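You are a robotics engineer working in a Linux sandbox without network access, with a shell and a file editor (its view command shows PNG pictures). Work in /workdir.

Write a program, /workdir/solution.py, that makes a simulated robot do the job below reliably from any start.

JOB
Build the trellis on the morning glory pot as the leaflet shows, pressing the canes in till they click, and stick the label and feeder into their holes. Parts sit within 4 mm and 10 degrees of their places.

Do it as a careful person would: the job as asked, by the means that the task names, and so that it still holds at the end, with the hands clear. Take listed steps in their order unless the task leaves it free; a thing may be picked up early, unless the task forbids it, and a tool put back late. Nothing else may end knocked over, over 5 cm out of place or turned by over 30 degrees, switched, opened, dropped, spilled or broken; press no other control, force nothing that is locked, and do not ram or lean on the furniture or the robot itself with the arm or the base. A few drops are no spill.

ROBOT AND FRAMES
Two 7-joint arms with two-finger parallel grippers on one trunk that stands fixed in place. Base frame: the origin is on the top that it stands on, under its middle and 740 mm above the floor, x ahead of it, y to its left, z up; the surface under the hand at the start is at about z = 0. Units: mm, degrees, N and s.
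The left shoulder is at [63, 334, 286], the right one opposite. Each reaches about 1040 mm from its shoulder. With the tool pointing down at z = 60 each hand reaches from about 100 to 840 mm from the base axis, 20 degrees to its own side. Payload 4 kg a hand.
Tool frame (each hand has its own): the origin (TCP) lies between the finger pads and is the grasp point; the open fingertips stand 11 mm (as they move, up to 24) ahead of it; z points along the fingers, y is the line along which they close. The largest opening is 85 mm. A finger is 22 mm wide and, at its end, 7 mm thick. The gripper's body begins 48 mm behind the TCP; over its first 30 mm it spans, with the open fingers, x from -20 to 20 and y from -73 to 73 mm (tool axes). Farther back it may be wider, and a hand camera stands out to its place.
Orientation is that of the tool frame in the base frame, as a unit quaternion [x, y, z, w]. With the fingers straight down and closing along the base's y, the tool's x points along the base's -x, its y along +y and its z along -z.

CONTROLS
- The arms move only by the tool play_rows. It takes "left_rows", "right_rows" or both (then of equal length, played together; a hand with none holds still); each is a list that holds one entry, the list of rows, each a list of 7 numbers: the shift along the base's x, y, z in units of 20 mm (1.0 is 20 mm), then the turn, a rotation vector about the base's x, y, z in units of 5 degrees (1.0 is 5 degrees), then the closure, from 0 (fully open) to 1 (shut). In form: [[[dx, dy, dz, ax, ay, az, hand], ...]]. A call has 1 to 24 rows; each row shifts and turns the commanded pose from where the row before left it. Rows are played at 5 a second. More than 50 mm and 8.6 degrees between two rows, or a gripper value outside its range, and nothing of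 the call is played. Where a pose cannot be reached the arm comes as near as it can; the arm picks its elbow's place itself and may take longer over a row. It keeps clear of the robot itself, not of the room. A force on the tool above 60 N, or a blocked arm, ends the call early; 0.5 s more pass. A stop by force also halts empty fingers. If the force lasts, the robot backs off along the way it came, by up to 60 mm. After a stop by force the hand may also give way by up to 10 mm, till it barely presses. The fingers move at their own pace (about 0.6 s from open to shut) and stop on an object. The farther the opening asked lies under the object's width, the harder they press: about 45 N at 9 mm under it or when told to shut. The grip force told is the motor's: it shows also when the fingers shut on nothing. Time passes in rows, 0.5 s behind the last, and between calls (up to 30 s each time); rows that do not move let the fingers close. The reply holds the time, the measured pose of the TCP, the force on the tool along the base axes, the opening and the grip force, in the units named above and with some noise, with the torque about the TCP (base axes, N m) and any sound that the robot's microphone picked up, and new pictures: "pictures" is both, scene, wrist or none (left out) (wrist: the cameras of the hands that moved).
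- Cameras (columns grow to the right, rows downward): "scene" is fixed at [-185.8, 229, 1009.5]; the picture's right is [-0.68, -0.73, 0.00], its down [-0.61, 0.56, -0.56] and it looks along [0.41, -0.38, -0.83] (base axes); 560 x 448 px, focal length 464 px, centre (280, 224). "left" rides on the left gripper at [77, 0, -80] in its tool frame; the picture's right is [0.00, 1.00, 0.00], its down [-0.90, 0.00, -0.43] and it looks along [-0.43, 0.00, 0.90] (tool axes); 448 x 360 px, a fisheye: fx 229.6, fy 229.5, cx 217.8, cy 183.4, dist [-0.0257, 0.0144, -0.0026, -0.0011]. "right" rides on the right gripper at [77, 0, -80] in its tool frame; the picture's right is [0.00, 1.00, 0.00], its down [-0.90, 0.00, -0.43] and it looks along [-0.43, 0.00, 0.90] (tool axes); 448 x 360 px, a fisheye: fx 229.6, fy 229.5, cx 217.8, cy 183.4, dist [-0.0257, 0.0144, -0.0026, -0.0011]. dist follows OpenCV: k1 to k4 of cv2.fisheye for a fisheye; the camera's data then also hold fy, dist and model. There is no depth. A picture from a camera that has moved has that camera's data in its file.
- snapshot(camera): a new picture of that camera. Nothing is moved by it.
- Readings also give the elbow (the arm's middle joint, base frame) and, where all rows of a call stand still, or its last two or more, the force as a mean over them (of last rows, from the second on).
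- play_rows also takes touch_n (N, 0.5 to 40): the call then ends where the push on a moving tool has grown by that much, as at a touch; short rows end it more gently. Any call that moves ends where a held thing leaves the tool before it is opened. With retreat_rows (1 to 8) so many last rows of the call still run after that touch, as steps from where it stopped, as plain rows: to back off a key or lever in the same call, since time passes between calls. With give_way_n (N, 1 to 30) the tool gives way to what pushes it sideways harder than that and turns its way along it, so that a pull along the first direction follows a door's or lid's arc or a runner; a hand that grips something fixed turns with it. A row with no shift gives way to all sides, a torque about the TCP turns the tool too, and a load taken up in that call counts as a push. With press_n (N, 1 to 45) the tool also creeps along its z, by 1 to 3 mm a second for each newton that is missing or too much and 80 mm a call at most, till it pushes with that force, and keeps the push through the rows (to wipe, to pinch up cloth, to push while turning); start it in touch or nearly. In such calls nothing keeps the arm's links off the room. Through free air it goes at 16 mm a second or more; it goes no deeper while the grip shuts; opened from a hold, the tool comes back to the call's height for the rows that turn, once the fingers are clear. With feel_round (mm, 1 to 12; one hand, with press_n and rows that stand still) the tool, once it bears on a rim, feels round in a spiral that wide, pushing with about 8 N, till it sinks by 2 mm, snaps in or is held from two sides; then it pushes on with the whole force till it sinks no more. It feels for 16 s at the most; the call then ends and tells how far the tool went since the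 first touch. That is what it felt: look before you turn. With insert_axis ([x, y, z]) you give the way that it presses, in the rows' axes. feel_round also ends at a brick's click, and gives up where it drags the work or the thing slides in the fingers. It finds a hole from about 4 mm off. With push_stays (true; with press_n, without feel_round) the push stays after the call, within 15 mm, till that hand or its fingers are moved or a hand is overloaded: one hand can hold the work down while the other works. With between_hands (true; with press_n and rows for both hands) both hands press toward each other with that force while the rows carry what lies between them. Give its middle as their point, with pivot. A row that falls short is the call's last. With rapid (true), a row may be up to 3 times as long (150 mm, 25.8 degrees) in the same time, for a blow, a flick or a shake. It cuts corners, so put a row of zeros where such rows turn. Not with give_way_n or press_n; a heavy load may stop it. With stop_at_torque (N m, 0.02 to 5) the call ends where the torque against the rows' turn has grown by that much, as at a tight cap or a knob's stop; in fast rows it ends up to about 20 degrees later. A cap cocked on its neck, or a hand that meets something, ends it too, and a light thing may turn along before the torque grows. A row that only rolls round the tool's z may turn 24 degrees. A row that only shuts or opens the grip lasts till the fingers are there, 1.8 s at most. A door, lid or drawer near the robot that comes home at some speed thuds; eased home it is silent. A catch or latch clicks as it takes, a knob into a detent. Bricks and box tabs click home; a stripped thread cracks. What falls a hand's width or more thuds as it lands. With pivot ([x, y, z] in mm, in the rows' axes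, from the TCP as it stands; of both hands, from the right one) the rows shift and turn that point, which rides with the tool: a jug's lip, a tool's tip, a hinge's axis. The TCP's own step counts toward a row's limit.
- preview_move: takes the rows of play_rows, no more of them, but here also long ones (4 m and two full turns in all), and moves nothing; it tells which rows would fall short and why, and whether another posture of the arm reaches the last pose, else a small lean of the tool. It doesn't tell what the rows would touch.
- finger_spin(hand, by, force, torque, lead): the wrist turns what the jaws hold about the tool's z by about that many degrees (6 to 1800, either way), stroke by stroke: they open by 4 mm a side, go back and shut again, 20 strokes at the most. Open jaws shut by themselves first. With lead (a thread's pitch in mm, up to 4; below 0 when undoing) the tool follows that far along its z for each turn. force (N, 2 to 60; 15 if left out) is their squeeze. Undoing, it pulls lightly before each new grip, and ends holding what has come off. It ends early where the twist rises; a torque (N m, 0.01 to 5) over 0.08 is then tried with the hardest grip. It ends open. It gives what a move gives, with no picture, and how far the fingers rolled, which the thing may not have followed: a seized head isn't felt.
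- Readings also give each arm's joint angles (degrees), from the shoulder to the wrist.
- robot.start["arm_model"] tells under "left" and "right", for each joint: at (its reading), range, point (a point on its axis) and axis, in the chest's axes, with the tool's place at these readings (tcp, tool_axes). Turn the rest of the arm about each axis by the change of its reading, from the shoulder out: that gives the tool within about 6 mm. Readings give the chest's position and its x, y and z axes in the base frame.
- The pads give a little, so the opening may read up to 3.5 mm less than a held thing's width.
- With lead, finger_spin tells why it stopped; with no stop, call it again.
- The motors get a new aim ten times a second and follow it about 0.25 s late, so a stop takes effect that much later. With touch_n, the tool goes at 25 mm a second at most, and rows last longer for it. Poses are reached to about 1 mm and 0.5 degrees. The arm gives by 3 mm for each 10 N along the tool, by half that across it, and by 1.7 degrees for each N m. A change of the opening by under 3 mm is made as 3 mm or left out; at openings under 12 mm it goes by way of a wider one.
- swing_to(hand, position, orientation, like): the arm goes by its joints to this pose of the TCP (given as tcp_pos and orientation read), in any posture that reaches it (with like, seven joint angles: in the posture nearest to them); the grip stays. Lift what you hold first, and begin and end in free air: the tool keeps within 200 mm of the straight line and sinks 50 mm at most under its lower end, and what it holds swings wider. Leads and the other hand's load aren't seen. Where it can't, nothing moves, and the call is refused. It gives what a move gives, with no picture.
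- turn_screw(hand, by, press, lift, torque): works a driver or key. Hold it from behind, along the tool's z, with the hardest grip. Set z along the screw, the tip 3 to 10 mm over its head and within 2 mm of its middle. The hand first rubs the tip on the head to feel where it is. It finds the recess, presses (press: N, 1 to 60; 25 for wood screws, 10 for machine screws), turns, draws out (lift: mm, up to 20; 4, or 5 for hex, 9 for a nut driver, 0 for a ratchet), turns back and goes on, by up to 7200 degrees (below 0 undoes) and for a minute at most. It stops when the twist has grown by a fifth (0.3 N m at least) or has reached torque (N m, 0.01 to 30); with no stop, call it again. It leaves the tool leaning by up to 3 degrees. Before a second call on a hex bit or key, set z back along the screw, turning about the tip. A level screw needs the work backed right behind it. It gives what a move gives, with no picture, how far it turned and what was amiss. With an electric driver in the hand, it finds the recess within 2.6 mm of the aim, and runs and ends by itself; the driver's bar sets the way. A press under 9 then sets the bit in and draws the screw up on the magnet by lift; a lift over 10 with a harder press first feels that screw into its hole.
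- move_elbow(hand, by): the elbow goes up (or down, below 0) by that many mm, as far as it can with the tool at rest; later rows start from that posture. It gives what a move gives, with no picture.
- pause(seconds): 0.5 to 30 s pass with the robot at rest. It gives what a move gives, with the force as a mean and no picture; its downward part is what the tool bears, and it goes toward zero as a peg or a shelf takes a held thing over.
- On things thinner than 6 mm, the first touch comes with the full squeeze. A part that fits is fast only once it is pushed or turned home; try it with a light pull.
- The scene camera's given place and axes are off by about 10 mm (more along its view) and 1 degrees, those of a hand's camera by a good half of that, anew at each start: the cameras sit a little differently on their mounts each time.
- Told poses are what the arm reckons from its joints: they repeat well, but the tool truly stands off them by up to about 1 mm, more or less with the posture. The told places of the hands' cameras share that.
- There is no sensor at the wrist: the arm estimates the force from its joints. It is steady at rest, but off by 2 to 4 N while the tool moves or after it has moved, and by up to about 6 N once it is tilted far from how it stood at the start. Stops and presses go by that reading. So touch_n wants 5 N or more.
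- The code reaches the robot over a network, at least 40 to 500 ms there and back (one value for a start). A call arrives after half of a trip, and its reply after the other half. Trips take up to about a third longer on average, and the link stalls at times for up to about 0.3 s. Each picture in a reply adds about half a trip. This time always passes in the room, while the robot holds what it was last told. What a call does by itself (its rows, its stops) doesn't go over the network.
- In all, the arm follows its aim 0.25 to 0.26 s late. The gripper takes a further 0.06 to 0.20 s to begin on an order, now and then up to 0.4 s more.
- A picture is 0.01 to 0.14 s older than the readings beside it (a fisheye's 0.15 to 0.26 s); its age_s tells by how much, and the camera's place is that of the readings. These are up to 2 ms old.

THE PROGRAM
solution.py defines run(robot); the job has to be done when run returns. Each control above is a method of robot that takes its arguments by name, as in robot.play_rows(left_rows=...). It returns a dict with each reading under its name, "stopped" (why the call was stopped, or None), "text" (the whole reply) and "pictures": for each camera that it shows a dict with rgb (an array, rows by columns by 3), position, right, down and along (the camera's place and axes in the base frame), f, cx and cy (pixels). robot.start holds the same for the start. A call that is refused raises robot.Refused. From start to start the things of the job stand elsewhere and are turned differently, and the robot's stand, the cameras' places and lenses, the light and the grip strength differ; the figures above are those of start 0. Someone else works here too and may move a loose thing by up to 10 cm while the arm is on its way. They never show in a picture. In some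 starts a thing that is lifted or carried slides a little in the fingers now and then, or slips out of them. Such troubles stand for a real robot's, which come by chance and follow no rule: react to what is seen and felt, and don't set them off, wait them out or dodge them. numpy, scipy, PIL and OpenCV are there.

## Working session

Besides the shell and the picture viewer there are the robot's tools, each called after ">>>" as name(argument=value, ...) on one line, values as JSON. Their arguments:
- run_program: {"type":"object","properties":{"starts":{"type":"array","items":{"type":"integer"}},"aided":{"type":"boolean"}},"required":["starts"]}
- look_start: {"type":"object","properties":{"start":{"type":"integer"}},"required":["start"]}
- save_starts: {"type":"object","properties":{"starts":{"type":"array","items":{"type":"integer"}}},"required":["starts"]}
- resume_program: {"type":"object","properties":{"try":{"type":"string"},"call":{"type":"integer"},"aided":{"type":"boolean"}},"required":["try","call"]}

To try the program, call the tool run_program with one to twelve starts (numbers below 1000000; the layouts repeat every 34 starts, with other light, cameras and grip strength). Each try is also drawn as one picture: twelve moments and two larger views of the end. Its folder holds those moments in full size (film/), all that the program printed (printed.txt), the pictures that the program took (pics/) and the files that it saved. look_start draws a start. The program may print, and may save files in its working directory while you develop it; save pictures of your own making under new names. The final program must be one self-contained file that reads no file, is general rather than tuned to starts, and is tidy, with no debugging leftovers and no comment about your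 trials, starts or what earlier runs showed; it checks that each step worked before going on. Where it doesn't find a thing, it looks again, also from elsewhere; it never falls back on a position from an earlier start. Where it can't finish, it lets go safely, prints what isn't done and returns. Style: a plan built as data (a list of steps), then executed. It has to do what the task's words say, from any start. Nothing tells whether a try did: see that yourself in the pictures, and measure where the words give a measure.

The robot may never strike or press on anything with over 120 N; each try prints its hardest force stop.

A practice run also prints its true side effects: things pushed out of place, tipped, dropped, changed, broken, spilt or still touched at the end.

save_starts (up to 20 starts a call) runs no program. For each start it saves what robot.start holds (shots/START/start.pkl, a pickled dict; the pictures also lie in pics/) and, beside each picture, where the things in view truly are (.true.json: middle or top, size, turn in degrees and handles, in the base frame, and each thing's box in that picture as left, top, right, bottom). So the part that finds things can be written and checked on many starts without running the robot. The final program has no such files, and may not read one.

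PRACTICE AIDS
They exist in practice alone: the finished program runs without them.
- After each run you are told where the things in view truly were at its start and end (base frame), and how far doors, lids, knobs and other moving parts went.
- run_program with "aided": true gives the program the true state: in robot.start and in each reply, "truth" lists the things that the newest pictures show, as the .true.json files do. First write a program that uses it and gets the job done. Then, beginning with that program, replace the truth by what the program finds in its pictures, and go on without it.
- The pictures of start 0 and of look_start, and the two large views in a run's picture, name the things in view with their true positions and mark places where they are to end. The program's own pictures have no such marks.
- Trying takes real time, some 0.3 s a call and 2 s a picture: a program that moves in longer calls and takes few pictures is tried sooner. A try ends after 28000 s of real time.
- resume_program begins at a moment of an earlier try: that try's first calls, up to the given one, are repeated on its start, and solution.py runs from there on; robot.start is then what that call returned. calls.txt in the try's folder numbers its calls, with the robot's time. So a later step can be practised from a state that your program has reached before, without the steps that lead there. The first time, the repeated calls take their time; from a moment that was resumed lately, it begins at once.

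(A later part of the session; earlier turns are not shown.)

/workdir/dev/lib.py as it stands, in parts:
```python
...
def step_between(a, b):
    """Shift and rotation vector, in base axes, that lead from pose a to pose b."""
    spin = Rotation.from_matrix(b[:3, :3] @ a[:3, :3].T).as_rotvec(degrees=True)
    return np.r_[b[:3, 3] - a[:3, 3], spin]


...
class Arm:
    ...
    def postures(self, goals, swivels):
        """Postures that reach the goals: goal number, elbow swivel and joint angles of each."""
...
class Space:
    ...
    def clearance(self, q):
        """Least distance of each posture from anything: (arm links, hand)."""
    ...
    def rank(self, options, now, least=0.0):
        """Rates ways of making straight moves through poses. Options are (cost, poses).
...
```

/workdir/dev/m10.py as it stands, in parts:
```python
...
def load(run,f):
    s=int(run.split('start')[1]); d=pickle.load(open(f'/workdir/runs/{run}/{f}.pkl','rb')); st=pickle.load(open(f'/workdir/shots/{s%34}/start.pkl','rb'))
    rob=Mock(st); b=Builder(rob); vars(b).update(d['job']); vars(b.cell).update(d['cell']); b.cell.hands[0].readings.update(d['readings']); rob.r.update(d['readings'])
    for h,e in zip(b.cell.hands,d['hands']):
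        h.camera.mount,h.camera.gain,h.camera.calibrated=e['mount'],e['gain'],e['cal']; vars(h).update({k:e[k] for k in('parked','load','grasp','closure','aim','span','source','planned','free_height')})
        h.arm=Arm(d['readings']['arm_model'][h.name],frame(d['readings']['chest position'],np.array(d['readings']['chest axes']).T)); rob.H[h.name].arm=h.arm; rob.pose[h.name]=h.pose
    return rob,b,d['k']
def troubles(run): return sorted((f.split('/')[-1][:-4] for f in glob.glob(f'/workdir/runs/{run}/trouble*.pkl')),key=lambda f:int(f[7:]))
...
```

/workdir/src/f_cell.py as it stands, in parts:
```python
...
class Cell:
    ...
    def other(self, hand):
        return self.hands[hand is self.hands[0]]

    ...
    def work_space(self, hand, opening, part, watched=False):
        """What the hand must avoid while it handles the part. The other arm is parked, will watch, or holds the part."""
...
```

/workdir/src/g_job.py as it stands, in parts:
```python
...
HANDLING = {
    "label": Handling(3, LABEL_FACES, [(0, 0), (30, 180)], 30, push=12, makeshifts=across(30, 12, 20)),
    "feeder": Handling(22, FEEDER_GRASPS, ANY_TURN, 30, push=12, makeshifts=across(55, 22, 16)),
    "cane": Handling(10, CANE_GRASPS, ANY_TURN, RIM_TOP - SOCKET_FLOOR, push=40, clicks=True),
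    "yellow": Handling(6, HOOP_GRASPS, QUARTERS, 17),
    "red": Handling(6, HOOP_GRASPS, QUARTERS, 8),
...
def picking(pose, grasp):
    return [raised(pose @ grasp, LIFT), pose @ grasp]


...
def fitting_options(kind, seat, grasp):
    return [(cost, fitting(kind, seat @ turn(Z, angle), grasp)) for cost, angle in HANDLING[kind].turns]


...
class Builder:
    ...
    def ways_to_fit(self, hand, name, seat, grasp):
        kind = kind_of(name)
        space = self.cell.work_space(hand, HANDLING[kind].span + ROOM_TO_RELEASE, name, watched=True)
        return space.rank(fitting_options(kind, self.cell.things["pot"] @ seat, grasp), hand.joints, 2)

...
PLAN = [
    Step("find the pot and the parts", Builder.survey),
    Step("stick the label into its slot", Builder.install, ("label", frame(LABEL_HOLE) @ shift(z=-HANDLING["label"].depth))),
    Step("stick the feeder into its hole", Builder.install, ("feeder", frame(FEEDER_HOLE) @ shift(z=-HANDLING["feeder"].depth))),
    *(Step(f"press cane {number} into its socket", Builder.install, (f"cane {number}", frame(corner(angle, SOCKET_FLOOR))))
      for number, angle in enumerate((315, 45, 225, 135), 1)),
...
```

```bash
cd /workdir; for s in 35 36 39 40 42 44; do echo "### $s"; grep "^SIGHT\|^stick\|^take\|REFUSED\|Error\|measure [lf]\|left the tool" runs/039_start$s/printed.txt | sed 's/^stick the [a-z]* into its [a-z]*: /T: /; s/moved \[/[/; s/  */ /g' | cut -c1-135 | uniq -w 22; done
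```

```text
### 35
T: the label is not between the fingers
SIGHT label at [575.19 67.05 50.2 ] err [ 2.19 2.05 -0.8 ] yaw 18.9/-71.0 tilt 0.2/4
 #82 t195.8 play_ l {'touch_n': 8.0} p[539.0, 179.3, 203.6] F[0.3, -0.4, 1.3] w0.0/40.0 ['heard: thud', 'stopped in row 2 (left hand): 
T: stopped in row 2 (left hand): the held thing left the tool; the commanded pose is now the measured one
SIGHT label at [569.94 235.63 4.24] err [-1.06 1.63 1.24] yaw -38.0/-3.0 tilt 87.9/88
 fit9 measure label sup .94/.86 v124 [-0.57 1.67 7.2 -0.43 2.4 -1.73] at [339.29 -97.84 311.54] err [ 0.29 -0.84 0.54] yaw 43.3/134.0 t
T: no hand can both pick and fit the label
 fit10 measure label sup .99/.82 v121 [-0.36 -1.11 -1.1 0.31 0.01 0.45] at [ 441.48 -100.24 303.5 ] err [-0.52 -0.24 0.5 ] yaw 90.3/-18
T: no hand can both pick and fit the label
 fit11 measure label sup .93/.88 v125 [-2.34 -1.45 -0.04 -0.09 -0. -0.81] at [ 340.15 -102.21 304.48] err [ 0.15 -1.21 0.48] yaw 59.1/1
T: no hand can both pick and fit the label
 fit12 measure label sup .95/.93 v125 [-0.95 -1.48 -0.26 -0.14 0.12 0.16] at [ 340.82 -101.54 304.28] err [-0.18 -0.54 0.28] yaw 60.0/1
T: no hand can both pick and fit the label
T: the feeder is not between the fingers
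SIGHT feeder at [588.07 5.86 61.46] err [ 0.07 0.86 -0.54] yaw -0.0/-82.0 tilt 0.9/4
T: the feeder is not between the fingers
SIGHT feeder at [456.09 -57.94 18.95] err [0.09 1.06 6.95] yaw 23.4/-65.0 tilt 81.0/90
T: the feeder is not where it was seen
SIGHT feeder at [461.75 -62.56 18.74] err [ 5.75 -3.56 6.74] yaw 39.5/-65.0 tilt 73.5/90
T: the feeder lies otherwise than it seemed
SIGHT feeder at [458.9 -62.42 16.45] err [ 2.9 -3.42 4.45] yaw 42.9/-65.0 tilt 80.8/90
T: the feeder lies otherwise than it seemed
SIGHT feeder at [456.16 -59.66 11.9 ] err [ 0.16 -0.66 -0.1 ] yaw 85.5/-65.0 tilt 88.6/90
 #313 t682.9 play_ r p[457.2, -58.5, 68.9] F[1.4, 0.8, 1.2] w0.0/35.4 ['stopped in row 1 (right hand): the held thing left the tool; th
T: stopped in row 1 (right hand): the held thing left the tool; the commanded pose is now the measured one
### 36
T: the label is not between the fingers
SIGHT label at [ 530.18 -349.43 50.55] err [ 2.18 -0.43 -0.45] yaw 20.2/-70.0 tilt 0.4/5
T: the label is not between the fingers
SIGHT label at [ 454.73 -376.23 3.35] err [1.73 0.77 1.35] yaw 52.8/-45.0 tilt 95.4/90
T: the label is not between the fingers
SIGHT label at [ 454.32 -375.92 3.74] err [1.32 0.08 1.74] yaw 45.5/-45.0 tilt 95.1/90
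T: the label is not between the fingers
SIGHT label at [ 455.57 -376.13 3.5 ] err [1.57 0.87 1.5 ] yaw 43.7/-44.0 tilt 96.5/90
 #176 t388.9 play_ r p[446.0, -386.4, 27.8] F[-0.8, -0.7, 2.3] w0.0/49.2 ['stopped in row 1 (right hand): the held thing left the tool;
T: stopped in row 1 (right hand): the held thing left the tool; the commanded pose is now the measured one
 #179 t392.2 play_ r p[445.4, -386.7, 31.5] F[-1.0, -1.2, 1.6] w0.0/47.3 ['stopped in row 1 (right hand): the held thing left the tool;
SIGHT label at [ 456.03 -377.35 4.89] err [ 1.03 -0.35 2.89] yaw 41.6/-45.0 tilt 95.9/90
 fit19 measure label sup .99/.76 v126 [-4.62 -0.27 0.86 1.06 -3.33 3.41] at [335.67 3.11 306.99] err [-1.33 0.11 0.99] yaw -41.8/45.0 t
 #219 t492.3 play_ l p[344.2, 7.7, 344.0] F[-1.4, 1.7, 1.6] w3.2/53.5 ['stopped in row 1 (right hand): the held thing left the tool; th
T: stopped in row 1 (right hand): the held thing left the tool; the commanded pose is now the measured one
T: the feeder is not between the fingers
SIGHT feeder at [ 549.88 -408.21 61.11] err [ 0.88 -1.21 -0.89] yaw -96.0/-85.0 tilt 1.7/6
T: the feeder is not between the fingers
SIGHT feeder at [ 717.85 -459.87 6.87] err [ 0.85 6.13 -5.13] yaw 111.7/26.0 tilt 81.1/90
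T: no hand can both pick and fit the feeder
SIGHT feeder at [ 718.27 -461.99 6.92] err [ 1.27 4.01 -5.08] yaw 111.6/26.0 tilt 80.8/90
T: no hand can both pick and fit the feeder
SIGHT feeder at [ 720.09 -461.17 6.46] err [ 3.09 4.83 -5.54] yaw 111.5/26.0 tilt 80.6/90
T: no hand can both pick and fit the feeder
SIGHT feeder at [ 718.89 -459.62 6.74] err [ 1.89 6.38 -5.26] yaw 111.7/26.0 tilt 81.0/90
T: no hand can both pick and fit the feeder
### 39
T: the label is not between the fingers
SIGHT label at [ 596.24 -104.62 5.25] err [ 1.24 -0.62 3.25] yaw 1.4/-90.0 tilt 98.4/90
T: the label is not between the fingers
SIGHT label at [ 597.76 -104.27 3.8 ] err [ 2.76 -0.27 1.8 ] yaw 3.0/-90.0 tilt 95.9/90
 #112 t274.0 play_ r p[582.5, -103.9, 28.0] F[-0.4, 0.8, 3.9] w0.0/46.7 ['stopped in row 1 (right hand): the held thing left the tool; 
T: stopped in row 1 (right hand): the held thing left the tool; the commanded pose is now the measured one
SIGHT label at [ 597.11 -103.87 4.26] err [ 2.11 -0.87 2.26] yaw 6.9/-90.0 tilt 95.5/90
 REFUSED swing_to it found no way there; nothing moved
 fit12 measure label sup .97/.62 v111 [-8.67 0.26 0.6 1.54 5.23 2.49] at [439.04 4.89 304.65] err [-0.96 0.89 0.65] yaw -87.6/2.0 tilt 
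 #154 t381.0 play_ l p[430.9, 2.2, 343.7] F[-1.1, -0.6, 0.2] w3.2/51.6 ['stopped in row 1 (right hand): the held thing left the tool; t
T: stopped in row 1 (right hand): the held thing left the tool; the commanded pose is now the measured one
SIGHT label at [529.46 10.56 29.3 ] err [ 133.46 5.56 -107.7 ] yaw 177.0/0.0 tilt 79.2/8
T: no hand can both pick and fit the label
SIGHT label at [237.52 609.37 -5.24] err [-2.48 -3.63 -7.24] yaw 43.2/-14.0 tilt 91.0/90
T: no hand can both pick and fit the label
T: the feeder is not between the fingers
SIGHT feeder at [ 511.01 -151.74 61.21] err [ 0.01 -0.74 -0.79] yaw 128.0/-108.0 tilt 0.6/4
T: the feeder is not between the fingers
SIGHT feeder at [ 564.42 -271.48 13.6 ] err [-1.58 3.52 -1.4 ] yaw 106.9/-145.0 tilt 74.1/93
T: no hand can both pick and fit the feeder
SIGHT feeder at [ 561.82 -273.02 18.15] err [-4.18 1.98 3.15] yaw 109.0/-145.0 tilt 76.8/93
T: no hand can both pick and fit the feeder
SIGHT feeder at [ 561.52 -273.05 18.76] err [-4.48 1.95 3.76] yaw 109.1/-145.0 tilt 76.7/93
T: no hand can both pick and fit the feeder
SIGHT feeder at [ 561.57 -273.11 18.96] err [-4.43 1.89 3.96] yaw 109.1/-145.0 tilt 76.7/93
T: no hand can both pick and fit the feeder
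### 40
T: the label is not between the fingers
SIGHT label at [ 572.1 -292.4 50.18] err [ 2.1 -0.4 -0.82] yaw 15.0/-74.0 tilt 0.3/0
 fit8 measure label sup .98/.90/.79 v153 [ 0.1 0.85 1.66 0.46 -0.02 -0.26] at [ 363.84 -190.85 164.42] err [-0.16 -0.85 1.42] yaw -0.6/
T: the feeder is not between the fingers
SIGHT feeder at [ 581.28 -351.11 63.19] err [-0.72 -2.11 1.19] yaw 56.0/-82.0 tilt 1.3/5
T: the feeder is not between the fingers
SIGHT feeder at [ 529.32 -330.09 33.46] err [-0.68 -3.09 3.46] yaw -176.9/-83.0 tilt 114.2/112
T: no hand can both pick and fit the feeder
SIGHT feeder at [ 528.9 -328.76 31.08] err [-1.1 -1.76 1.08] yaw -176.9/-83.0 tilt 114.5/112
T: no hand can both pick and fit the feeder
SIGHT feeder at [ 528.98 -328.37 30.35] err [-1.02 -1.37 0.35] yaw -176.9/-83.0 tilt 114.6/112
T: no hand can both pick and fit the feeder
SIGHT feeder at [ 529.15 -328.16 29.97] err [-0.85 -1.16 -0.03] yaw -176.9/-83.0 tilt 114.6/112
T: no hand can both pick and fit the feeder
### 42
T: the label is not between the fingers
SIGHT label at [573.17 -61.11 50.44] err [ 3.17 0.89 -0.56] yaw -5.0/-94.0 tilt 0.1/2
T: the label is not between the fingers
SIGHT label at [488.31 -90.33 -1.94] err [ 4.31 0.67 -3.94] yaw -95.5/-143.0 tilt 91.8/90
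T: no hand can both pick and fit the label
SIGHT label at [487.64 -93.08 -1.47] err [ 3.64 -2.08 -3.47] yaw -92.8/-143.0 tilt 91.9/90
T: no hand can both pick and fit the label
SIGHT label at [486.92 -92.16 -0.57] err [ 2.92 -1.16 -2.57] yaw -94.1/-143.0 tilt 91.8/90
T: no hand can both pick and fit the label
SIGHT label at [485.98 -91.12 0.43] err [ 1.98 -0.12 -1.57] yaw -100.1/-143.0 tilt 91.4/90
T: no hand can both pick and fit the label
T: the feeder is not between the fingers
SIGHT feeder at [545.32 -94.44 82.94] err [-22.68 32.56 20.94] yaw 122.7/-90.0 tilt 57.7/6
T: the feeder is not between the fingers
SIGHT feeder at [ 584.13 -114.76 63.6 ] err [0.13 1.24 1.6 ] yaw -56.0/-107.0 tilt 1.4/6
T: the feeder is not between the fingers
SIGHT feeder at [583.7 -1.54 12.87] err [0.7 1.46 0.87] yaw -114.0/-25.0 tilt 87.3/90
 fit21 measure feeder sup .85/.79 v93 [ 0.04 -3.54 0.24 -1.9 -1.32 0. ] at [382.69 54.45 174.02] err [0.69 1.45 1.02] yaw -150.1/-107.0
### 44
 #61 t151.3 play_ l p[436.8, -109.6, 130.2] F[1.5, -1.7, -1.0] w0.0/47.4 ['stopped in row 6 (left hand): the held thing left the tool; 
T: stopped in row 6 (left hand): the held thing left the tool; the commanded pose is now the measured one
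T: the label is not between the fingers
SIGHT label at [ 435.32 -117.84 49.92] err [-2.68 0.16 -1.08] yaw 19.1/-72.0 tilt 0.2/5
T: the label is not between the fingers
SIGHT label at [583.39 -26.61 4.1 ] err [0.39 1.39 2.1 ] yaw 40.4/-49.0 tilt 95.6/90
 fit11 measure label sup .99/.82 v130 [-5.56 0.62 2.82 -0.55 3.13 -1.46] at [439.23 103.15 306.97] err [0.23 1.15 0.97] yaw -61.6/30.0 
 fit30 measure label sup .94/.69/.61 v130 [ 0.37 -8.57 -4.44 -9.06 -0.6 -1.08] at [362.77 113.38 152.95] err [-0.23 0.38 -0.05] yaw 178
T: the feeder is not between the fingers
SIGHT feeder at [ 451.32 -177.97 61.94] err [-1.68 0.03 -0.06] yaw 128.0/-64.0 tilt 0.7/3
T: the feeder is not between the fingers
SIGHT feeder at [ 374.56 -188.31 6.73] err [-2.44 -4.31 -5.27] yaw 121.6/32.0 tilt 86.8/90
 fit97 measure feeder sup .90/.73 v96 [-7.39 1.01 12.69 0.05 4.55 0.04] at [440.8 8.21 315.88] err [-0.2 0.21 -0.12] yaw -90.0/99.0 til
 fit117 measure feeder sup .75/.73/.56 v109 [ 1.13 24.8 1.42 16.51 -0.53 0.06] at [382.35 56.13 173.29] err [-0.65 0.13 0.29] yaw 119.9
```

```bash
cd /workdir/dev; export OMP_NUM_THREADS=1 OPENBLAS_NUM_THREADS=1; grep -A8 "#219 " ../runs/039_start36/printed.txt | cut -c1-120; cat > m15.py <<'E'
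from m10 import *
run='039_start35'
for f in troubles(run)[2:5]:
    rob,b,k=load(run,f); c=b.cell; name,seat=PLAN[k].arguments; g=[h for h in c.hands if h.load][0]; h=c.other(g); H=HANDLING[name]; p=c.things[name]
    print(f,g.name,'grasp',step_between(np.eye(4),g.grasp))
    s=c.work_space(h,H.span+20,name)
    for cost,gr in H.grasps[2:5]:
        _,_,q=h.arm.postures((p@gr)[None],np.arange(-75,76,15.)); l,hd=s.clearance(q) if len(q) else (np.zeros(1),)*2
        print('  ',len(q),l.max().round(),hd.max().round(),len(s.rank([(0,picking(p,gr))],h.joints)),len(b.ways_to_fit(h,name,seat,gr)))
E
python3 m15.py; cd ..; grep -B3 -A1 "w0.0/" runs/039_start3[69]/printed.txt | grep -v fit | cut -d'#' -f2 | cut -c1-110 | sed -n '12,42p'
```

```text
   #219 t492.3 play_ l  p[344.2, 7.7, 344.0] F[-1.4, 1.7, 1.6] w3.2/53.5 ['stopped in row 1 (right hand): the held thing
stick the label into its slot: stopped in row 1 (right hand): the held thing left the tool; the commanded pose is now th
--- trouble219
   #221 t494.4 play_ l  p[344.6, 7.8, 348.7] F[-0.7, 1.5, -0.5] w3.2/52.8 
   #222 t499.9 play_ l {'touch_n': 8.0} p[344.6, 7.9, 465.6] F[-1.4, 1.3, -0.3] w3.2/53.7 
   #224 t502.7 play_ r  p[353.9, -13.3, 290.5] F[1.0, 0.3, 1.1] w32.1/0.0 
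=== step 2 at call 229: stick the feeder into its hole
   #233 snap right
  fit20 sight feeder sup 1 v42 moved [2.47 0.1  0.09 0.2  0.22 0.  ] at [ 545.36 -409.18   62.75] err [ 0.36 -1.18  0.75
trouble127 left grasp [  22.5   -0.4   23.4  129.7    2.6 -122.6]
   26 27.0 185.0 3 0
   26 28.0 184.0 5 0
   21 27.0 184.0 7 0
trouble140 left grasp [  20.8   -0.2   24.3  129.8    1.6 -122.8]
   11 26.0 112.0 0 0
   20 27.0 138.0 4 0
   25 26.0 170.0 12 0
trouble152 left grasp [  22.1   -0.1   24.1  129.6    2.4 -122.5]
   24 26.0 184.0 2 0
   27 28.0 183.0 9 0
   21 26.0 182.0 11 0
--
127 t283.5 play_ r  p[444.0, -386.5, 60.5] F[1.2, -0.4, 0.4] w32.3/0.0 
128 t284.5 play_ r  p[443.8, -386.6, 60.9] F[1.1, -0.5, 0.0] w32.3/0.0 
129 t286.6 play_ r {'touch_n': 8.0} p[443.9, -387.0, 24.9] F[1.9, -0.2, 1.4] w32.3/0.0 
130 t287.9 play_ r  p[444.5, -386.8, 27.8] F[1.6, -0.2, 5.0] w0.0/48.5 
runs/039_start36/printed.txt-stick the label into its slot: the label is not between the fingers
--
150 t333.0 play_ r  p[443.3, -386.7, 60.6] F[2.1, 1.6, 1.5] w32.1/0.1 
151 t334.0 play_ r  p[443.4, -386.6, 61.1] F[1.8, 1.7, 1.5] w32.1/0.2 
152 t336.3 play_ r {'touch_n': 8.0} p[443.5, -386.0, 25.8] F[1.9, 0.3, 0.6] w32.1/0.1 
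153 t337.6 play_ r  p[444.7, -386.2, 27.3] F[1.7, 0.7, 5.6] w0.0/48.9 
runs/039_start36/printed.txt-stick the label into its slot: the label is not between the fingers
--
173 t383.9 play_ r  p[445.6, -386.6, 61.2] F[0.8, -0.6, 0.4] w32.1/0.0 
174 t384.9 play_ r  p[445.6, -386.7, 61.5] F[0.8, -0.5, 0.4] w32.1/0.1 
175 t387.0 play_ r {'touch_n': 8.0} p[446.0, -386.7, 26.6] F[-0.6, -0.7, 1.7] w32.1/0.0 
176 t388.9 play_ r  p[446.0, -386.4, 27.8] F[-0.8, -0.7, 2.3] w0.0/49.2 ['stopped in row 1 (right hand): the h
runs/039_start36/printed.txt-stick the label into its slot: stopped in row 1 (right hand): the held thing left
runs/039_start36/printed.txt---- trouble176
179 t392.2 play_ r  p[445.4, -386.7, 31.5] F[-1.0, -1.2, 1.6] w0.0/47.3 ['stopped in row 1 (right hand): the h
183 snap right
--
243 t548.2 play_ r  p[544.4, -414.7, 153.0] F[0.1, 0.9, -0.4] w22.8/58.5 
244 t549.7 play_ r  p[544.0, -414.6, 233.6] F[-0.2, 0.9, -0.7] w22.8/58.6 
245 t550.8 play_ r  p[544.2, -414.9, 232.5] F[-0.6, 1.2, -0.2] w26.7/0.0 
247 t554.4 play_ r  p[544.1, -414.8, 232.4] F[-0.5, 1.2, 0.0] w0.0/46.9 
runs/039_start36/printed.txt-stick the feeder into its hole: the feeder is not between the fingers
--
279 t620.3 play_ r {'touch_n': 8.0} p[529.1, -466.8, 252.8] F[1.1, 0.6, -1.2] w22.8/58.8 
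280 t621.2 play_ r {'touch_n': 8.0} p[529.4, -466.6, 251.5] F[1.7, 0.7, -0.8] w22.8/58.6 
281 t622.5 play_ r  p[529.4, -466.6, 251.3] F[1.7, 0.7, -0.4] w27.2/0.0 ['heard: thud']
```

```bash
cd /workdir/dev; export OMP_NUM_THREADS=1 OPENBLAS_NUM_THREADS=1; cat > m16.py <<'E'
from m10 import *
run='039_start35'; f=troubles(run)[2]
rob,b,k=load(run,f); c=b.cell; name,seat=PLAN[k].arguments; h=c.hands[1]; H=HANDLING[name]; print(c.things['pot'][:2,3],c.walls,c.things['leaflet'][:2,3])
s=c.work_space(h,H.span+12,name,True)
for cost,gr in H.grasps[:7]:
  for cst,poses in fitting_options(name,c.things['pot']@seat,gr):
    r=[]
    for p in poses:
        _,_,q=h.arm.postures(p[None],np.arange(-75,76,15.)); l,hd=s.clearance(q) if len(q) else (np.zeros(1),)*2; r.append((len(q),int(l.max()),int(hd.max())))
    print(cost,cst,r)
E
python3 m16.py; cd ..; grep -B2 -A1 "w1[123]\.[0-9]/[3-9][0-9]" runs/039_start{35,36,39,44}/printed.txt | grep -A2 "touch_n.*w3[12]" | cut -d'#' -f2 | cut -c1-110 | head -20
```

```text
[354.   90.7] (np.float64(690.0), np.float64(-470.0)) [560.  476.4]
13.5 0 [(29, 101, 30), (30, 113, -11), (30, 115, 18)]
13.5 30 [(0, 0, 0), (0, 0, 0), (0, 0, 0)]
9.0 0 [(27, 105, 30), (28, 115, -14), (26, 102, 18)]
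9.0 30 [(0, 0, 0), (16, 113, 9), (0, 0, 0)]
4.5 0 [(26, 114, 30), (25, 122, -10), (26, 112, 21)]
4.5 30 [(25, 132, 31), (26, 141, -2), (24, 132, 32)]
0.0 0 [(27, 124, 31), (27, 129, -9), (27, 124, 27)]
0.0 30 [(29, 128, 31), (29, 134, -9), (29, 129, 27)]
4.5 0 [(22, 132, 31), (24, 140, -2), (22, 132, 32)]
4.5 30 [(27, 114, 30), (27, 122, -10), (27, 112, 21)]
9.0 0 [(0, 0, 0), (15, 112, 9), (0, 0, 0)]
9.0 30 [(27, 105, 30), (28, 115, -14), (27, 102, 18)]
13.5 0 [(0, 0, 0), (0, 0, 0), (0, 0, 0)]
13.5 30 [(29, 101, 30), (30, 113, -11), (30, 115, 18)]
196 t429.8 play_ r {'touch_n': 8.0} p[446.7, -387.1, 26.1] F[0.1, -0.4, 0.7] w32.1/0.0 
197 t431.1 play_ r  p[446.6, -387.1, 26.1] F[0.0, -0.6, 0.6] w12.0/58.5 
198 t433.0 play_ r  p[446.5, -387.0, 66.1] F[1.8, -0.5, -1.0] w12.0/59.0 
--
129 t316.1 play_ r {'touch_n': 8.0} p[582.7, -103.6, 25.7] F[0.8, -1.3, 0.9] w31.9/0.0 
130 t317.6 play_ r  p[582.8, -103.6, 25.9] F[0.6, -1.6, 1.3] w12.0/56.5 
131 t319.6 play_ r  p[582.6, -103.8, 65.5] F[0.1, -1.5, -0.3] w12.0/56.5 
--
148 t339.0 play_ r {'touch_n': 8.0} p[571.4, -37.2, 24.7] F[-0.1, 1.0, 0.7] w31.7/0.0 
149 t340.4 play_ r  p[571.4, -37.3, 25.1] F[-0.4, 0.8, 0.8] w12.0/58.7 
150 t342.3 play_ r  p[571.7, -37.9, 64.9] F[0.4, -0.3, -2.9] w12.0/58.8 
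```

```bash
cd /workdir; wc -l src/*.py; cat src/a_head.py src/b_arm.py
```

```text
   92 src/a_head.py
  259 src/b_arm.py
  314 src/c_vision.py
  136 src/d_find.py
  137 src/e_hand.py
  234 src/f_cell.py
  507 src/g_job.py
 1679 total
"""Builds the morning glory trellis: label, feeder, four canes, yellow hoop, red hoop.

Poses are 4 x 4 matrices in the base frame; lengths are in mm, angles in degrees.
"""
import copy
import itertools
from contextlib import suppress
from dataclasses import dataclass, replace
from functools import reduce

import cv2
import numpy as np
from scipy.sparse import csr_matrix
from scipy.sparse.csgraph import dijkstra
from scipy.spatial.transform import Rotation

X, Y, Z = np.eye(3)


class Trouble(Exception):
    """Something did not go as meant; the step may be tried again."""


class NoWay(Trouble):
    """A move was refused or found no free path; nothing has moved."""


# ---------------------------------------------------------------- geometry

def unit(v):
    return v / (np.linalg.norm(v, axis=-1, keepdims=True) + 1e-12)


def frame(place=(0, 0, 0), axes=np.eye(3)):
    pose = np.eye(4)
    pose[:3, :3], pose[:3, 3] = axes, place
    return pose


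def shift(x=0.0, y=0.0, z=0.0):
    return frame((x, y, z))


def turn(axis, angle):
    return frame(axes=Rotation.from_rotvec(axis * angle, degrees=True).as_matrix())


def nudge(six):
    """The pose given by a shift and a rotation vector."""
    return frame(six[:3], cv2.Rodrigues(np.radians(six[3:6]))[0])


def inverse(pose):
    return frame(-pose[:3, 3] @ pose[:3, :3], pose[:3, :3].T)


def carry(pose, points):
    return np.asarray(points, float) @ pose[:3, :3].T + pose[:3, 3]


def raised(pose, by):
    return shift(z=by) @ pose


def heading(v):
    return np.degrees(np.arctan2(v[1], v[0]))


def angle_between(a, b):
    return np.degrees(np.arccos(np.clip(unit(a) @ unit(b), -1, 1)))


def step_between(a, b):
    """Shift and rotation vector, in base axes, that lead from pose a to pose b."""
    spin = Rotation.from_matrix(b[:3, :3] @ a[:3, :3].T).as_rotvec(degrees=True)
    return np.r_[b[:3, 3] - a[:3, 3], spin]


def stepped(pose, step):
    return frame(pose[:3, 3] + step[:3], nudge(step)[:3, :3] @ pose[:3, :3])


def apart(a, b):
    """Distance and angle between two poses."""
    return np.linalg.norm(step_between(a, b).reshape(2, 3), axis=1)


def direction(azimuth, elevation):
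    a, e = np.radians([azimuth, elevation])
    return np.array([np.cos(a) * np.cos(e), np.sin(a) * np.cos(e), np.sin(e)])


# ---------------------------------------------------------------- arm model and path planning

JOINT_LIMIT = np.array([160, 115, 160, 138, 160, 110, 152.0])
LEAST_ELBOW_BEND = 14
JOINT_WEIGHT = np.array([1, 1, 0.7, 0.8, 0.4, 0.5, 0.25])
SWING_MARGINS = (25, 25, 18, 12, 12)    # room left round a swing; less if no way is found
RANDOM = np.random.default_rng(0)


def spin_about(axis, angles):
    """Rotation matrices about one axis, for an array of angles in radians."""
    k = np.cross(np.eye(3), axis)
    return (np.eye(3) + np.sin(angles)[:, None, None] * k
            + (1 - np.cos(angles))[:, None, None] * (k @ k))


def zyz(matrices):
    """Both sets of z-y-z Euler angles of each rotation matrix."""
    m = matrices
    first = np.stack([np.arctan2(m[:, 1, 2], m[:, 0, 2]), np.arccos(np.clip(m[:, 2, 2], -1, 1)),
                      np.arctan2(m[:, 2, 1], -m[:, 2, 0])], 1)
    return first, first * [1, -1, 1] + [np.pi, 0, np.pi]


def gripper_balls(opening):
    """Balls (x, y, z, radius) that cover the hand, in the tool frame."""
    wide, ahead = opening / 85, 13 * np.sqrt(max(0, 1 - (opening / 85) ** 2))
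    pad = opening / 2 + 4
    balls = [(0, 0, z, 45) for z in (-145, -185, -225, -265)]
    balls += [(0, 0, -110, 41), (0, 0, -75, 27), (85, 0, -98, 26), (55, 0, -115, 20)]
    for side in (1, -1):
        balls += [(side * 5.5, s * pad, ahead + z, 6) for s in (1, -1) for z in (5, -6, -17)]
        balls += [(0, side * (pad + 9), ahead - 38, 17),
                  (0, side * (38 + 20 * wide), -47 - 17 * wide, 16),
                  (0, side * (50 + 8 * wide), -66 - 20 * wide, 16)]
    return np.array(balls, float)


class Arm:
    """Kinematics of one arm, worked out for many postures at once."""

    def __init__(self, model, chest):
        self.points, self.axes = carry(chest, model["point"]), unit(np.array(model["axis"]) @ chest[:3, :3].T)
        tool = Rotation.from_matrix(np.array(model["tool_axes"]).T).as_matrix()
        self.tool = chest @ frame(model["tcp"], tool)
        tools, points, axes = self.chain(-np.array([model["at"]]))
        self.tool, self.points, self.axes = tools[0], points[0], axes[0]
        up, across = self.axes[0] * np.sign(self.axes[0, 2]), self.axes[1]
        self.upright = np.column_stack([np.cross(across, up), across, up])
        self.signs = np.sign((self.axes * np.array([up, across] * 3 + [up])).sum(1))
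        self.shoulder = self.points[0] + up * ((self.points[1] - self.points[0]) @ up)
        self.lengths = np.diff(np.vstack([self.points[[1, 3, 5]], self.tool[:3, 3]]) @ up)

    def chain(self, q):
        """Tool poses, joint points and joint axes."""
        axes, origin = np.tile(np.eye(3), (len(q), 1, 1)), np.zeros((len(q), 3))
        points, joint_axes = [], []
        for point, axis, angles in zip(self.points, self.axes, np.radians(q).T):
            points.append(axes @ point + origin)
            joint_axes.append(axes @ axis)
            axes = axes @ spin_about(axis, angles)
            origin = points[-1] - axes @ point
        tools = np.tile(np.eye(4), (len(q), 1, 1))
        tools[:, :3, :3], tools[:, :3, 3] = axes, origin
        return tools @ self.tool, np.stack(points, 1), np.stack(joint_axes, 1)

    def follow(self, q, goals, rounds=2):
        """Least joint motion toward the goal poses, as the robot makes it; also what is left."""
        for _ in range(rounds + 1):
            tools, points, axes = self.chain(q)
            spin = 0.5 * np.cross(tools[:, :3, :3], goals[:, :3, :3], axis=1).sum(2)
            error = np.hstack([(goals[:, :3, 3] - tools[:, :3, 3]) / 1000, spin])
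            jac = np.concatenate([np.cross(axes, tools[:, None, :3, 3] - points) / 1000, axes], 2)
            normal = jac.transpose(0, 2, 1) @ jac + 1e-5 * np.eye(6)
            q = q + np.degrees(jac @ np.linalg.solve(normal, error[..., None]))[..., 0]
        return q, np.linalg.norm(error, axis=1) * 1000

    def postures(self, goals, swivels):
        """Postures that reach the goals: goal number, elbow swivel and joint angles of each."""
        which = np.repeat(np.arange(len(goals)), len(swivels))
        swivel = np.tile(swivels, len(goals))
        upper, fore, hand = self.lengths
        reach = goals[which, :3, 3] - hand * goals[which, :3, 2] - self.shoulder
        far, ahead = np.linalg.norm(reach, axis=1), unit(reach)
        along = np.clip((far ** 2 + upper ** 2 - fore ** 2) / (2 * far * upper), -1, 0.999)
        side = unit(np.cross(Z, ahead))
        s = np.radians(swivel)[:, None]
        out = np.cos(s) * np.cross(ahead, side) + np.sin(s) * side
        arm_z = along[:, None] * ahead + np.sqrt(1 - along ** 2)[:, None] * out
        arm_y = self.signs[3] * np.cross(out, ahead)
        arm = np.stack([np.cross(arm_y, arm_z), arm_y, arm_z], 2)
        bend = self.signs[3] * np.arccos(np.clip((far ** 2 - upper ** 2 - fore ** 2) / (2 * upper * fore), -1, 1))
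        wrist = ((arm @ spin_about(Y, bend)).transpose(0, 2, 1) @ goals[which, :3, :3]
                 @ self.tool[:3, :3].T @ self.upright)
        q = np.vstack([np.column_stack([a, bend, b]) for a in zyz(self.upright.T @ arm) for b in zyz(wrist)])
        q = (np.degrees(q) * self.signs + 180) % 360 - 180
        which, swivel = np.tile(which, 4), np.tile(swivel, 4)
        keep = self.slack(q) > -8
        q, left = self.follow(q[keep], goals[which[keep]], 4)
        good = (left < 0.5) & (self.slack(q) > 0)
        return which[keep][good], swivel[keep][good], q[good]

    @staticmethod
    def slack(q):
        """How many degrees the postures stay off the joint limits."""
        return np.minimum((JOINT_LIMIT - np.abs(q)).min(1), q[:, 3] - LEAST_ELBOW_BEND)

    def balls(self, q, hand_balls):
        """Centres and radii of balls that cover upper arm (5), elbow and forearm (9) and hand."""
        tools, points, axes = self.chain(q)
        shoulder, elbow, wrist = points[:, 1], points[:, 3], points[:, 5]
        links = ([shoulder + f * (elbow - shoulder) for f in (0.25, 0.4, 0.55, 0.7, 0.85)]
                 + [elbow + s * axes[:, 3] for s in (28, -28)]
                 + [elbow + f * (wrist - elbow) for f in (0.17, 0.33, 0.5, 0.67, 0.83)]
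                 + [wrist + s * axes[:, 5] for s in (24, -24)])
        hand = hand_balls[:, :3] @ tools[:, :3, :3].transpose(0, 2, 1) + tools[:, None, :3, 3]
        radii = np.r_[[54] * 5, [50] * 2, [48] * 5, [44] * 2, hand_balls[:, 3]]
        return np.concatenate([np.stack(links, 1), hand], 1), radii


def block(pose, top, half=(0, 0), radius=0):
    """An obstacle that stands on the table: an upright box with rounded corners."""
    return (pose[0, 3], pose[1, 3], np.radians(heading(pose[:2, 0])), *half, radius, top)


def ball_gap(a, a_radii, b, b_radii):
    squares = (a ** 2).sum(-1)[..., None] + (b ** 2).sum(-1)[..., None, :] - 2 * a @ np.swapaxes(b, -1, -2)
    return (np.sqrt(np.maximum(squares, 0)) - a_radii[:, None] - b_radii).min((-1, -2))


@dataclass
class Space:
    """What one arm has to keep clear of."""
    arm: Arm
    hand_balls: np.ndarray
    blocks: list
    walls: tuple
    floor: float
    other_arm: tuple = None
    room: np.ndarray = None     # points that are better left free

    def gaps(self, centres):
        """Distance of points from the blocks, the walls and the floor."""
        x, y, z = np.moveaxis(centres, -1, 0)
        gap = np.minimum(np.minimum(self.walls[0] - x, y - self.walls[1]), z - self.floor)
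        for bx, by, yaw, half_x, half_y, radius, top in self.blocks:
            c, s = np.cos(yaw), np.sin(yaw)
            u = np.maximum(np.abs(c * (x - bx) + s * (y - by)) - half_x, 0)
            v = np.maximum(np.abs(c * (y - by) - s * (x - bx)) - half_y, 0)
            beside, above = np.hypot(u, v) - radius, z - top
            outside = np.hypot(np.maximum(beside, 0), np.maximum(above, 0))
            gap = np.minimum(gap, outside + np.minimum(np.maximum(beside, above), 0))
        return gap

    def clearance(self, q):
        """Least distance of each posture from anything: (arm links, hand)."""
        centres, radii = self.arm.balls(q, self.hand_balls)
        gaps = self.gaps(centres) - radii
        column = self.arm.shoulder - np.outer([0, 70, 140, 210], Z)
        links = np.minimum(gaps[:, :14].min(1), ball_gap(centres[:, 9:], radii[9:], column, np.full(4, 60)))
        links = np.minimum(links, ball_gap(centres[:, 14:], radii[14:], centres[:, :9], radii[:9]) + 15)
        if self.other_arm is not None:
            links = np.minimum(links, ball_gap(centres, radii, *self.other_arm))
        return links, gaps[:, 14:].min(1)

    def rank(self, options, now, least=0.0):
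        """Rates ways of making straight moves through poses. Options are (cost, poses).

        Returns (cost, option number, first posture) of all that work, the best first.
        """
        paths = np.array([poses for _, poses in options])
        swivels = np.arange(-75, 76, 15.0)
        which, swivel, first = self.arm.postures(paths[:, 0], swivels)
        if len(paths) == 1 and np.abs(step_between(self.arm.chain(now[None])[0][0], paths[0, 0])).max() < 3:
            which, swivel, first = np.r_[which, 0], np.r_[swivel, 0], np.vstack([first, now])
        cost = (np.array([c for c, _ in options])[which] + 0.004 * swivel ** 2
                + 0.08 * np.linalg.norm((first - now) * JOINT_WEIGHT, axis=1))
        stages = [paths[:, 0]]
        for a, b in zip(paths.transpose(1, 0, 2, 3), paths.transpose(1, 0, 2, 3)[1:]):
            count = int(np.linalg.norm(b[:, :3, 3] - a[:, :3, 3], axis=1).max() // 25) + 1
            stages += [a + (b - a) * k / count for k in range(1, count + 1)]
        q, worst = first, np.zeros(len(first))
        for goals in stages:
            if not len(q):
                return []
            moved, left = self.arm.follow(q, goals[which])
            (links, hand), slack = self.clearance(moved), self.arm.slack(moved)
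            worst = np.maximum(worst, 0.6 * np.maximum(60 - links, 0) + 1.5 * np.maximum(12 - hand, 0)
                               + 0.8 * np.maximum(18 - slack, 0) + np.maximum(20 - np.abs(moved[:, 5]), 0))
            keep = ((left < 1) & (links > least + 12) & (hand > least) & (slack > 0)
                    & (np.abs(moved - q).max(1) < 15))
            which, cost, worst, first, q = which[keep], cost[keep], worst[keep], first[keep], moved[keep]
        cost = cost + worst
        if self.room is not None and len(q):
            centres, radii = self.arm.balls(q, self.hand_balls)
            cost += 0.4 * np.maximum(200 - ball_gap(centres, radii, self.room, np.zeros(len(self.room))), 0)
        return [(cost[i], which[i], first[i]) for i in np.argsort(cost)]

    def route(self, start, goals, costs, margin):
        """The best of the goal postures that can be reached, and the postures on the way; or None.

        Between these the joints can turn evenly without anything being touched.
        """
        def gap(q):
            return np.minimum(*self.clearance(q))

        ends = np.vstack([start, goals])
        end_gaps = np.minimum(gap(ends) - 2, margin)

        def free(q):
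            off = np.abs((q[:, None] - ends) * JOINT_WEIGHT).sum(2)
            return gap(q) >= np.minimum((end_gaps + 0.5 * off).min(1), margin)

        def free_between(a, b):
            q = np.linspace(a, b, int(np.abs((b - a) * JOINT_WEIGHT).sum() / 1.5) + 2)
            return free(q[::8]).all() and free(q).all()

        if free_between(start, goals[0]):
            return 0, [goals[0]]
        nodes, q = [ends], ends
        for level in range(1, 9):
            tools = self.arm.chain(q)[0]
            tools[:, :3, 3] += 25 * Z - 15 * tools[:, :3, 2]
            q = self.arm.follow(q, tools)[0]
            nodes += [q] if level in (2, 5, 8) else [q[:1]]
        nodes = np.vstack(nodes)
        share = RANDOM.uniform(size=(900, 1))
        nodes = np.vstack([nodes, start + RANDOM.normal(size=(60, 7)) * 6 / JOINT_WEIGHT,
                           share * q[0] + (1 - share) * nodes[RANDOM.integers(len(nodes), size=900)]
                           + RANDOM.normal(size=(900, 7)) * RANDOM.uniform(3, 35, (900, 1))])
        keep = (self.arm.slack(nodes) > 0) & free(nodes)
        keep[:len(ends)] = True
        nodes = nodes[keep][:360]
        far = np.linalg.norm((nodes[:, None] - nodes) * JOINT_WEIGHT, axis=2)
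        linked = far <= np.sort(far, 1)[:, [min(14, len(far) - 1)]]
        linked[0, :len(ends)] = True
        length = csr_matrix((linked | linked.T) * (0.06 * far + 1))
        checked = set()
        for _ in range(500):
            total, before = dijkstra(length, indices=0, return_predecessors=True)
            path = [1 + np.argmin(total[1:len(ends)] + costs)]
            if not np.isfinite(total[path[0]]):
                break
            while path[-1] != 0:
                path.append(before[path[-1]])
            for a, b in zip(path, path[1:]):
                if (a, b) not in checked and not free_between(nodes[a], nodes[b]):
                    length[a, b] = length[b, a] = np.inf
                    break
                checked.add((a, b))
            else:
                way = [0]
                while way[-1] != path[0]:
                    ahead = path[:path.index(way[-1])]
                    way.append(next(n for n in ahead if n == ahead[-1] or free_between(nodes[way[-1]], nodes[n])))
                return path[0] - 1, list(nodes[way[1:]])
        return None
```

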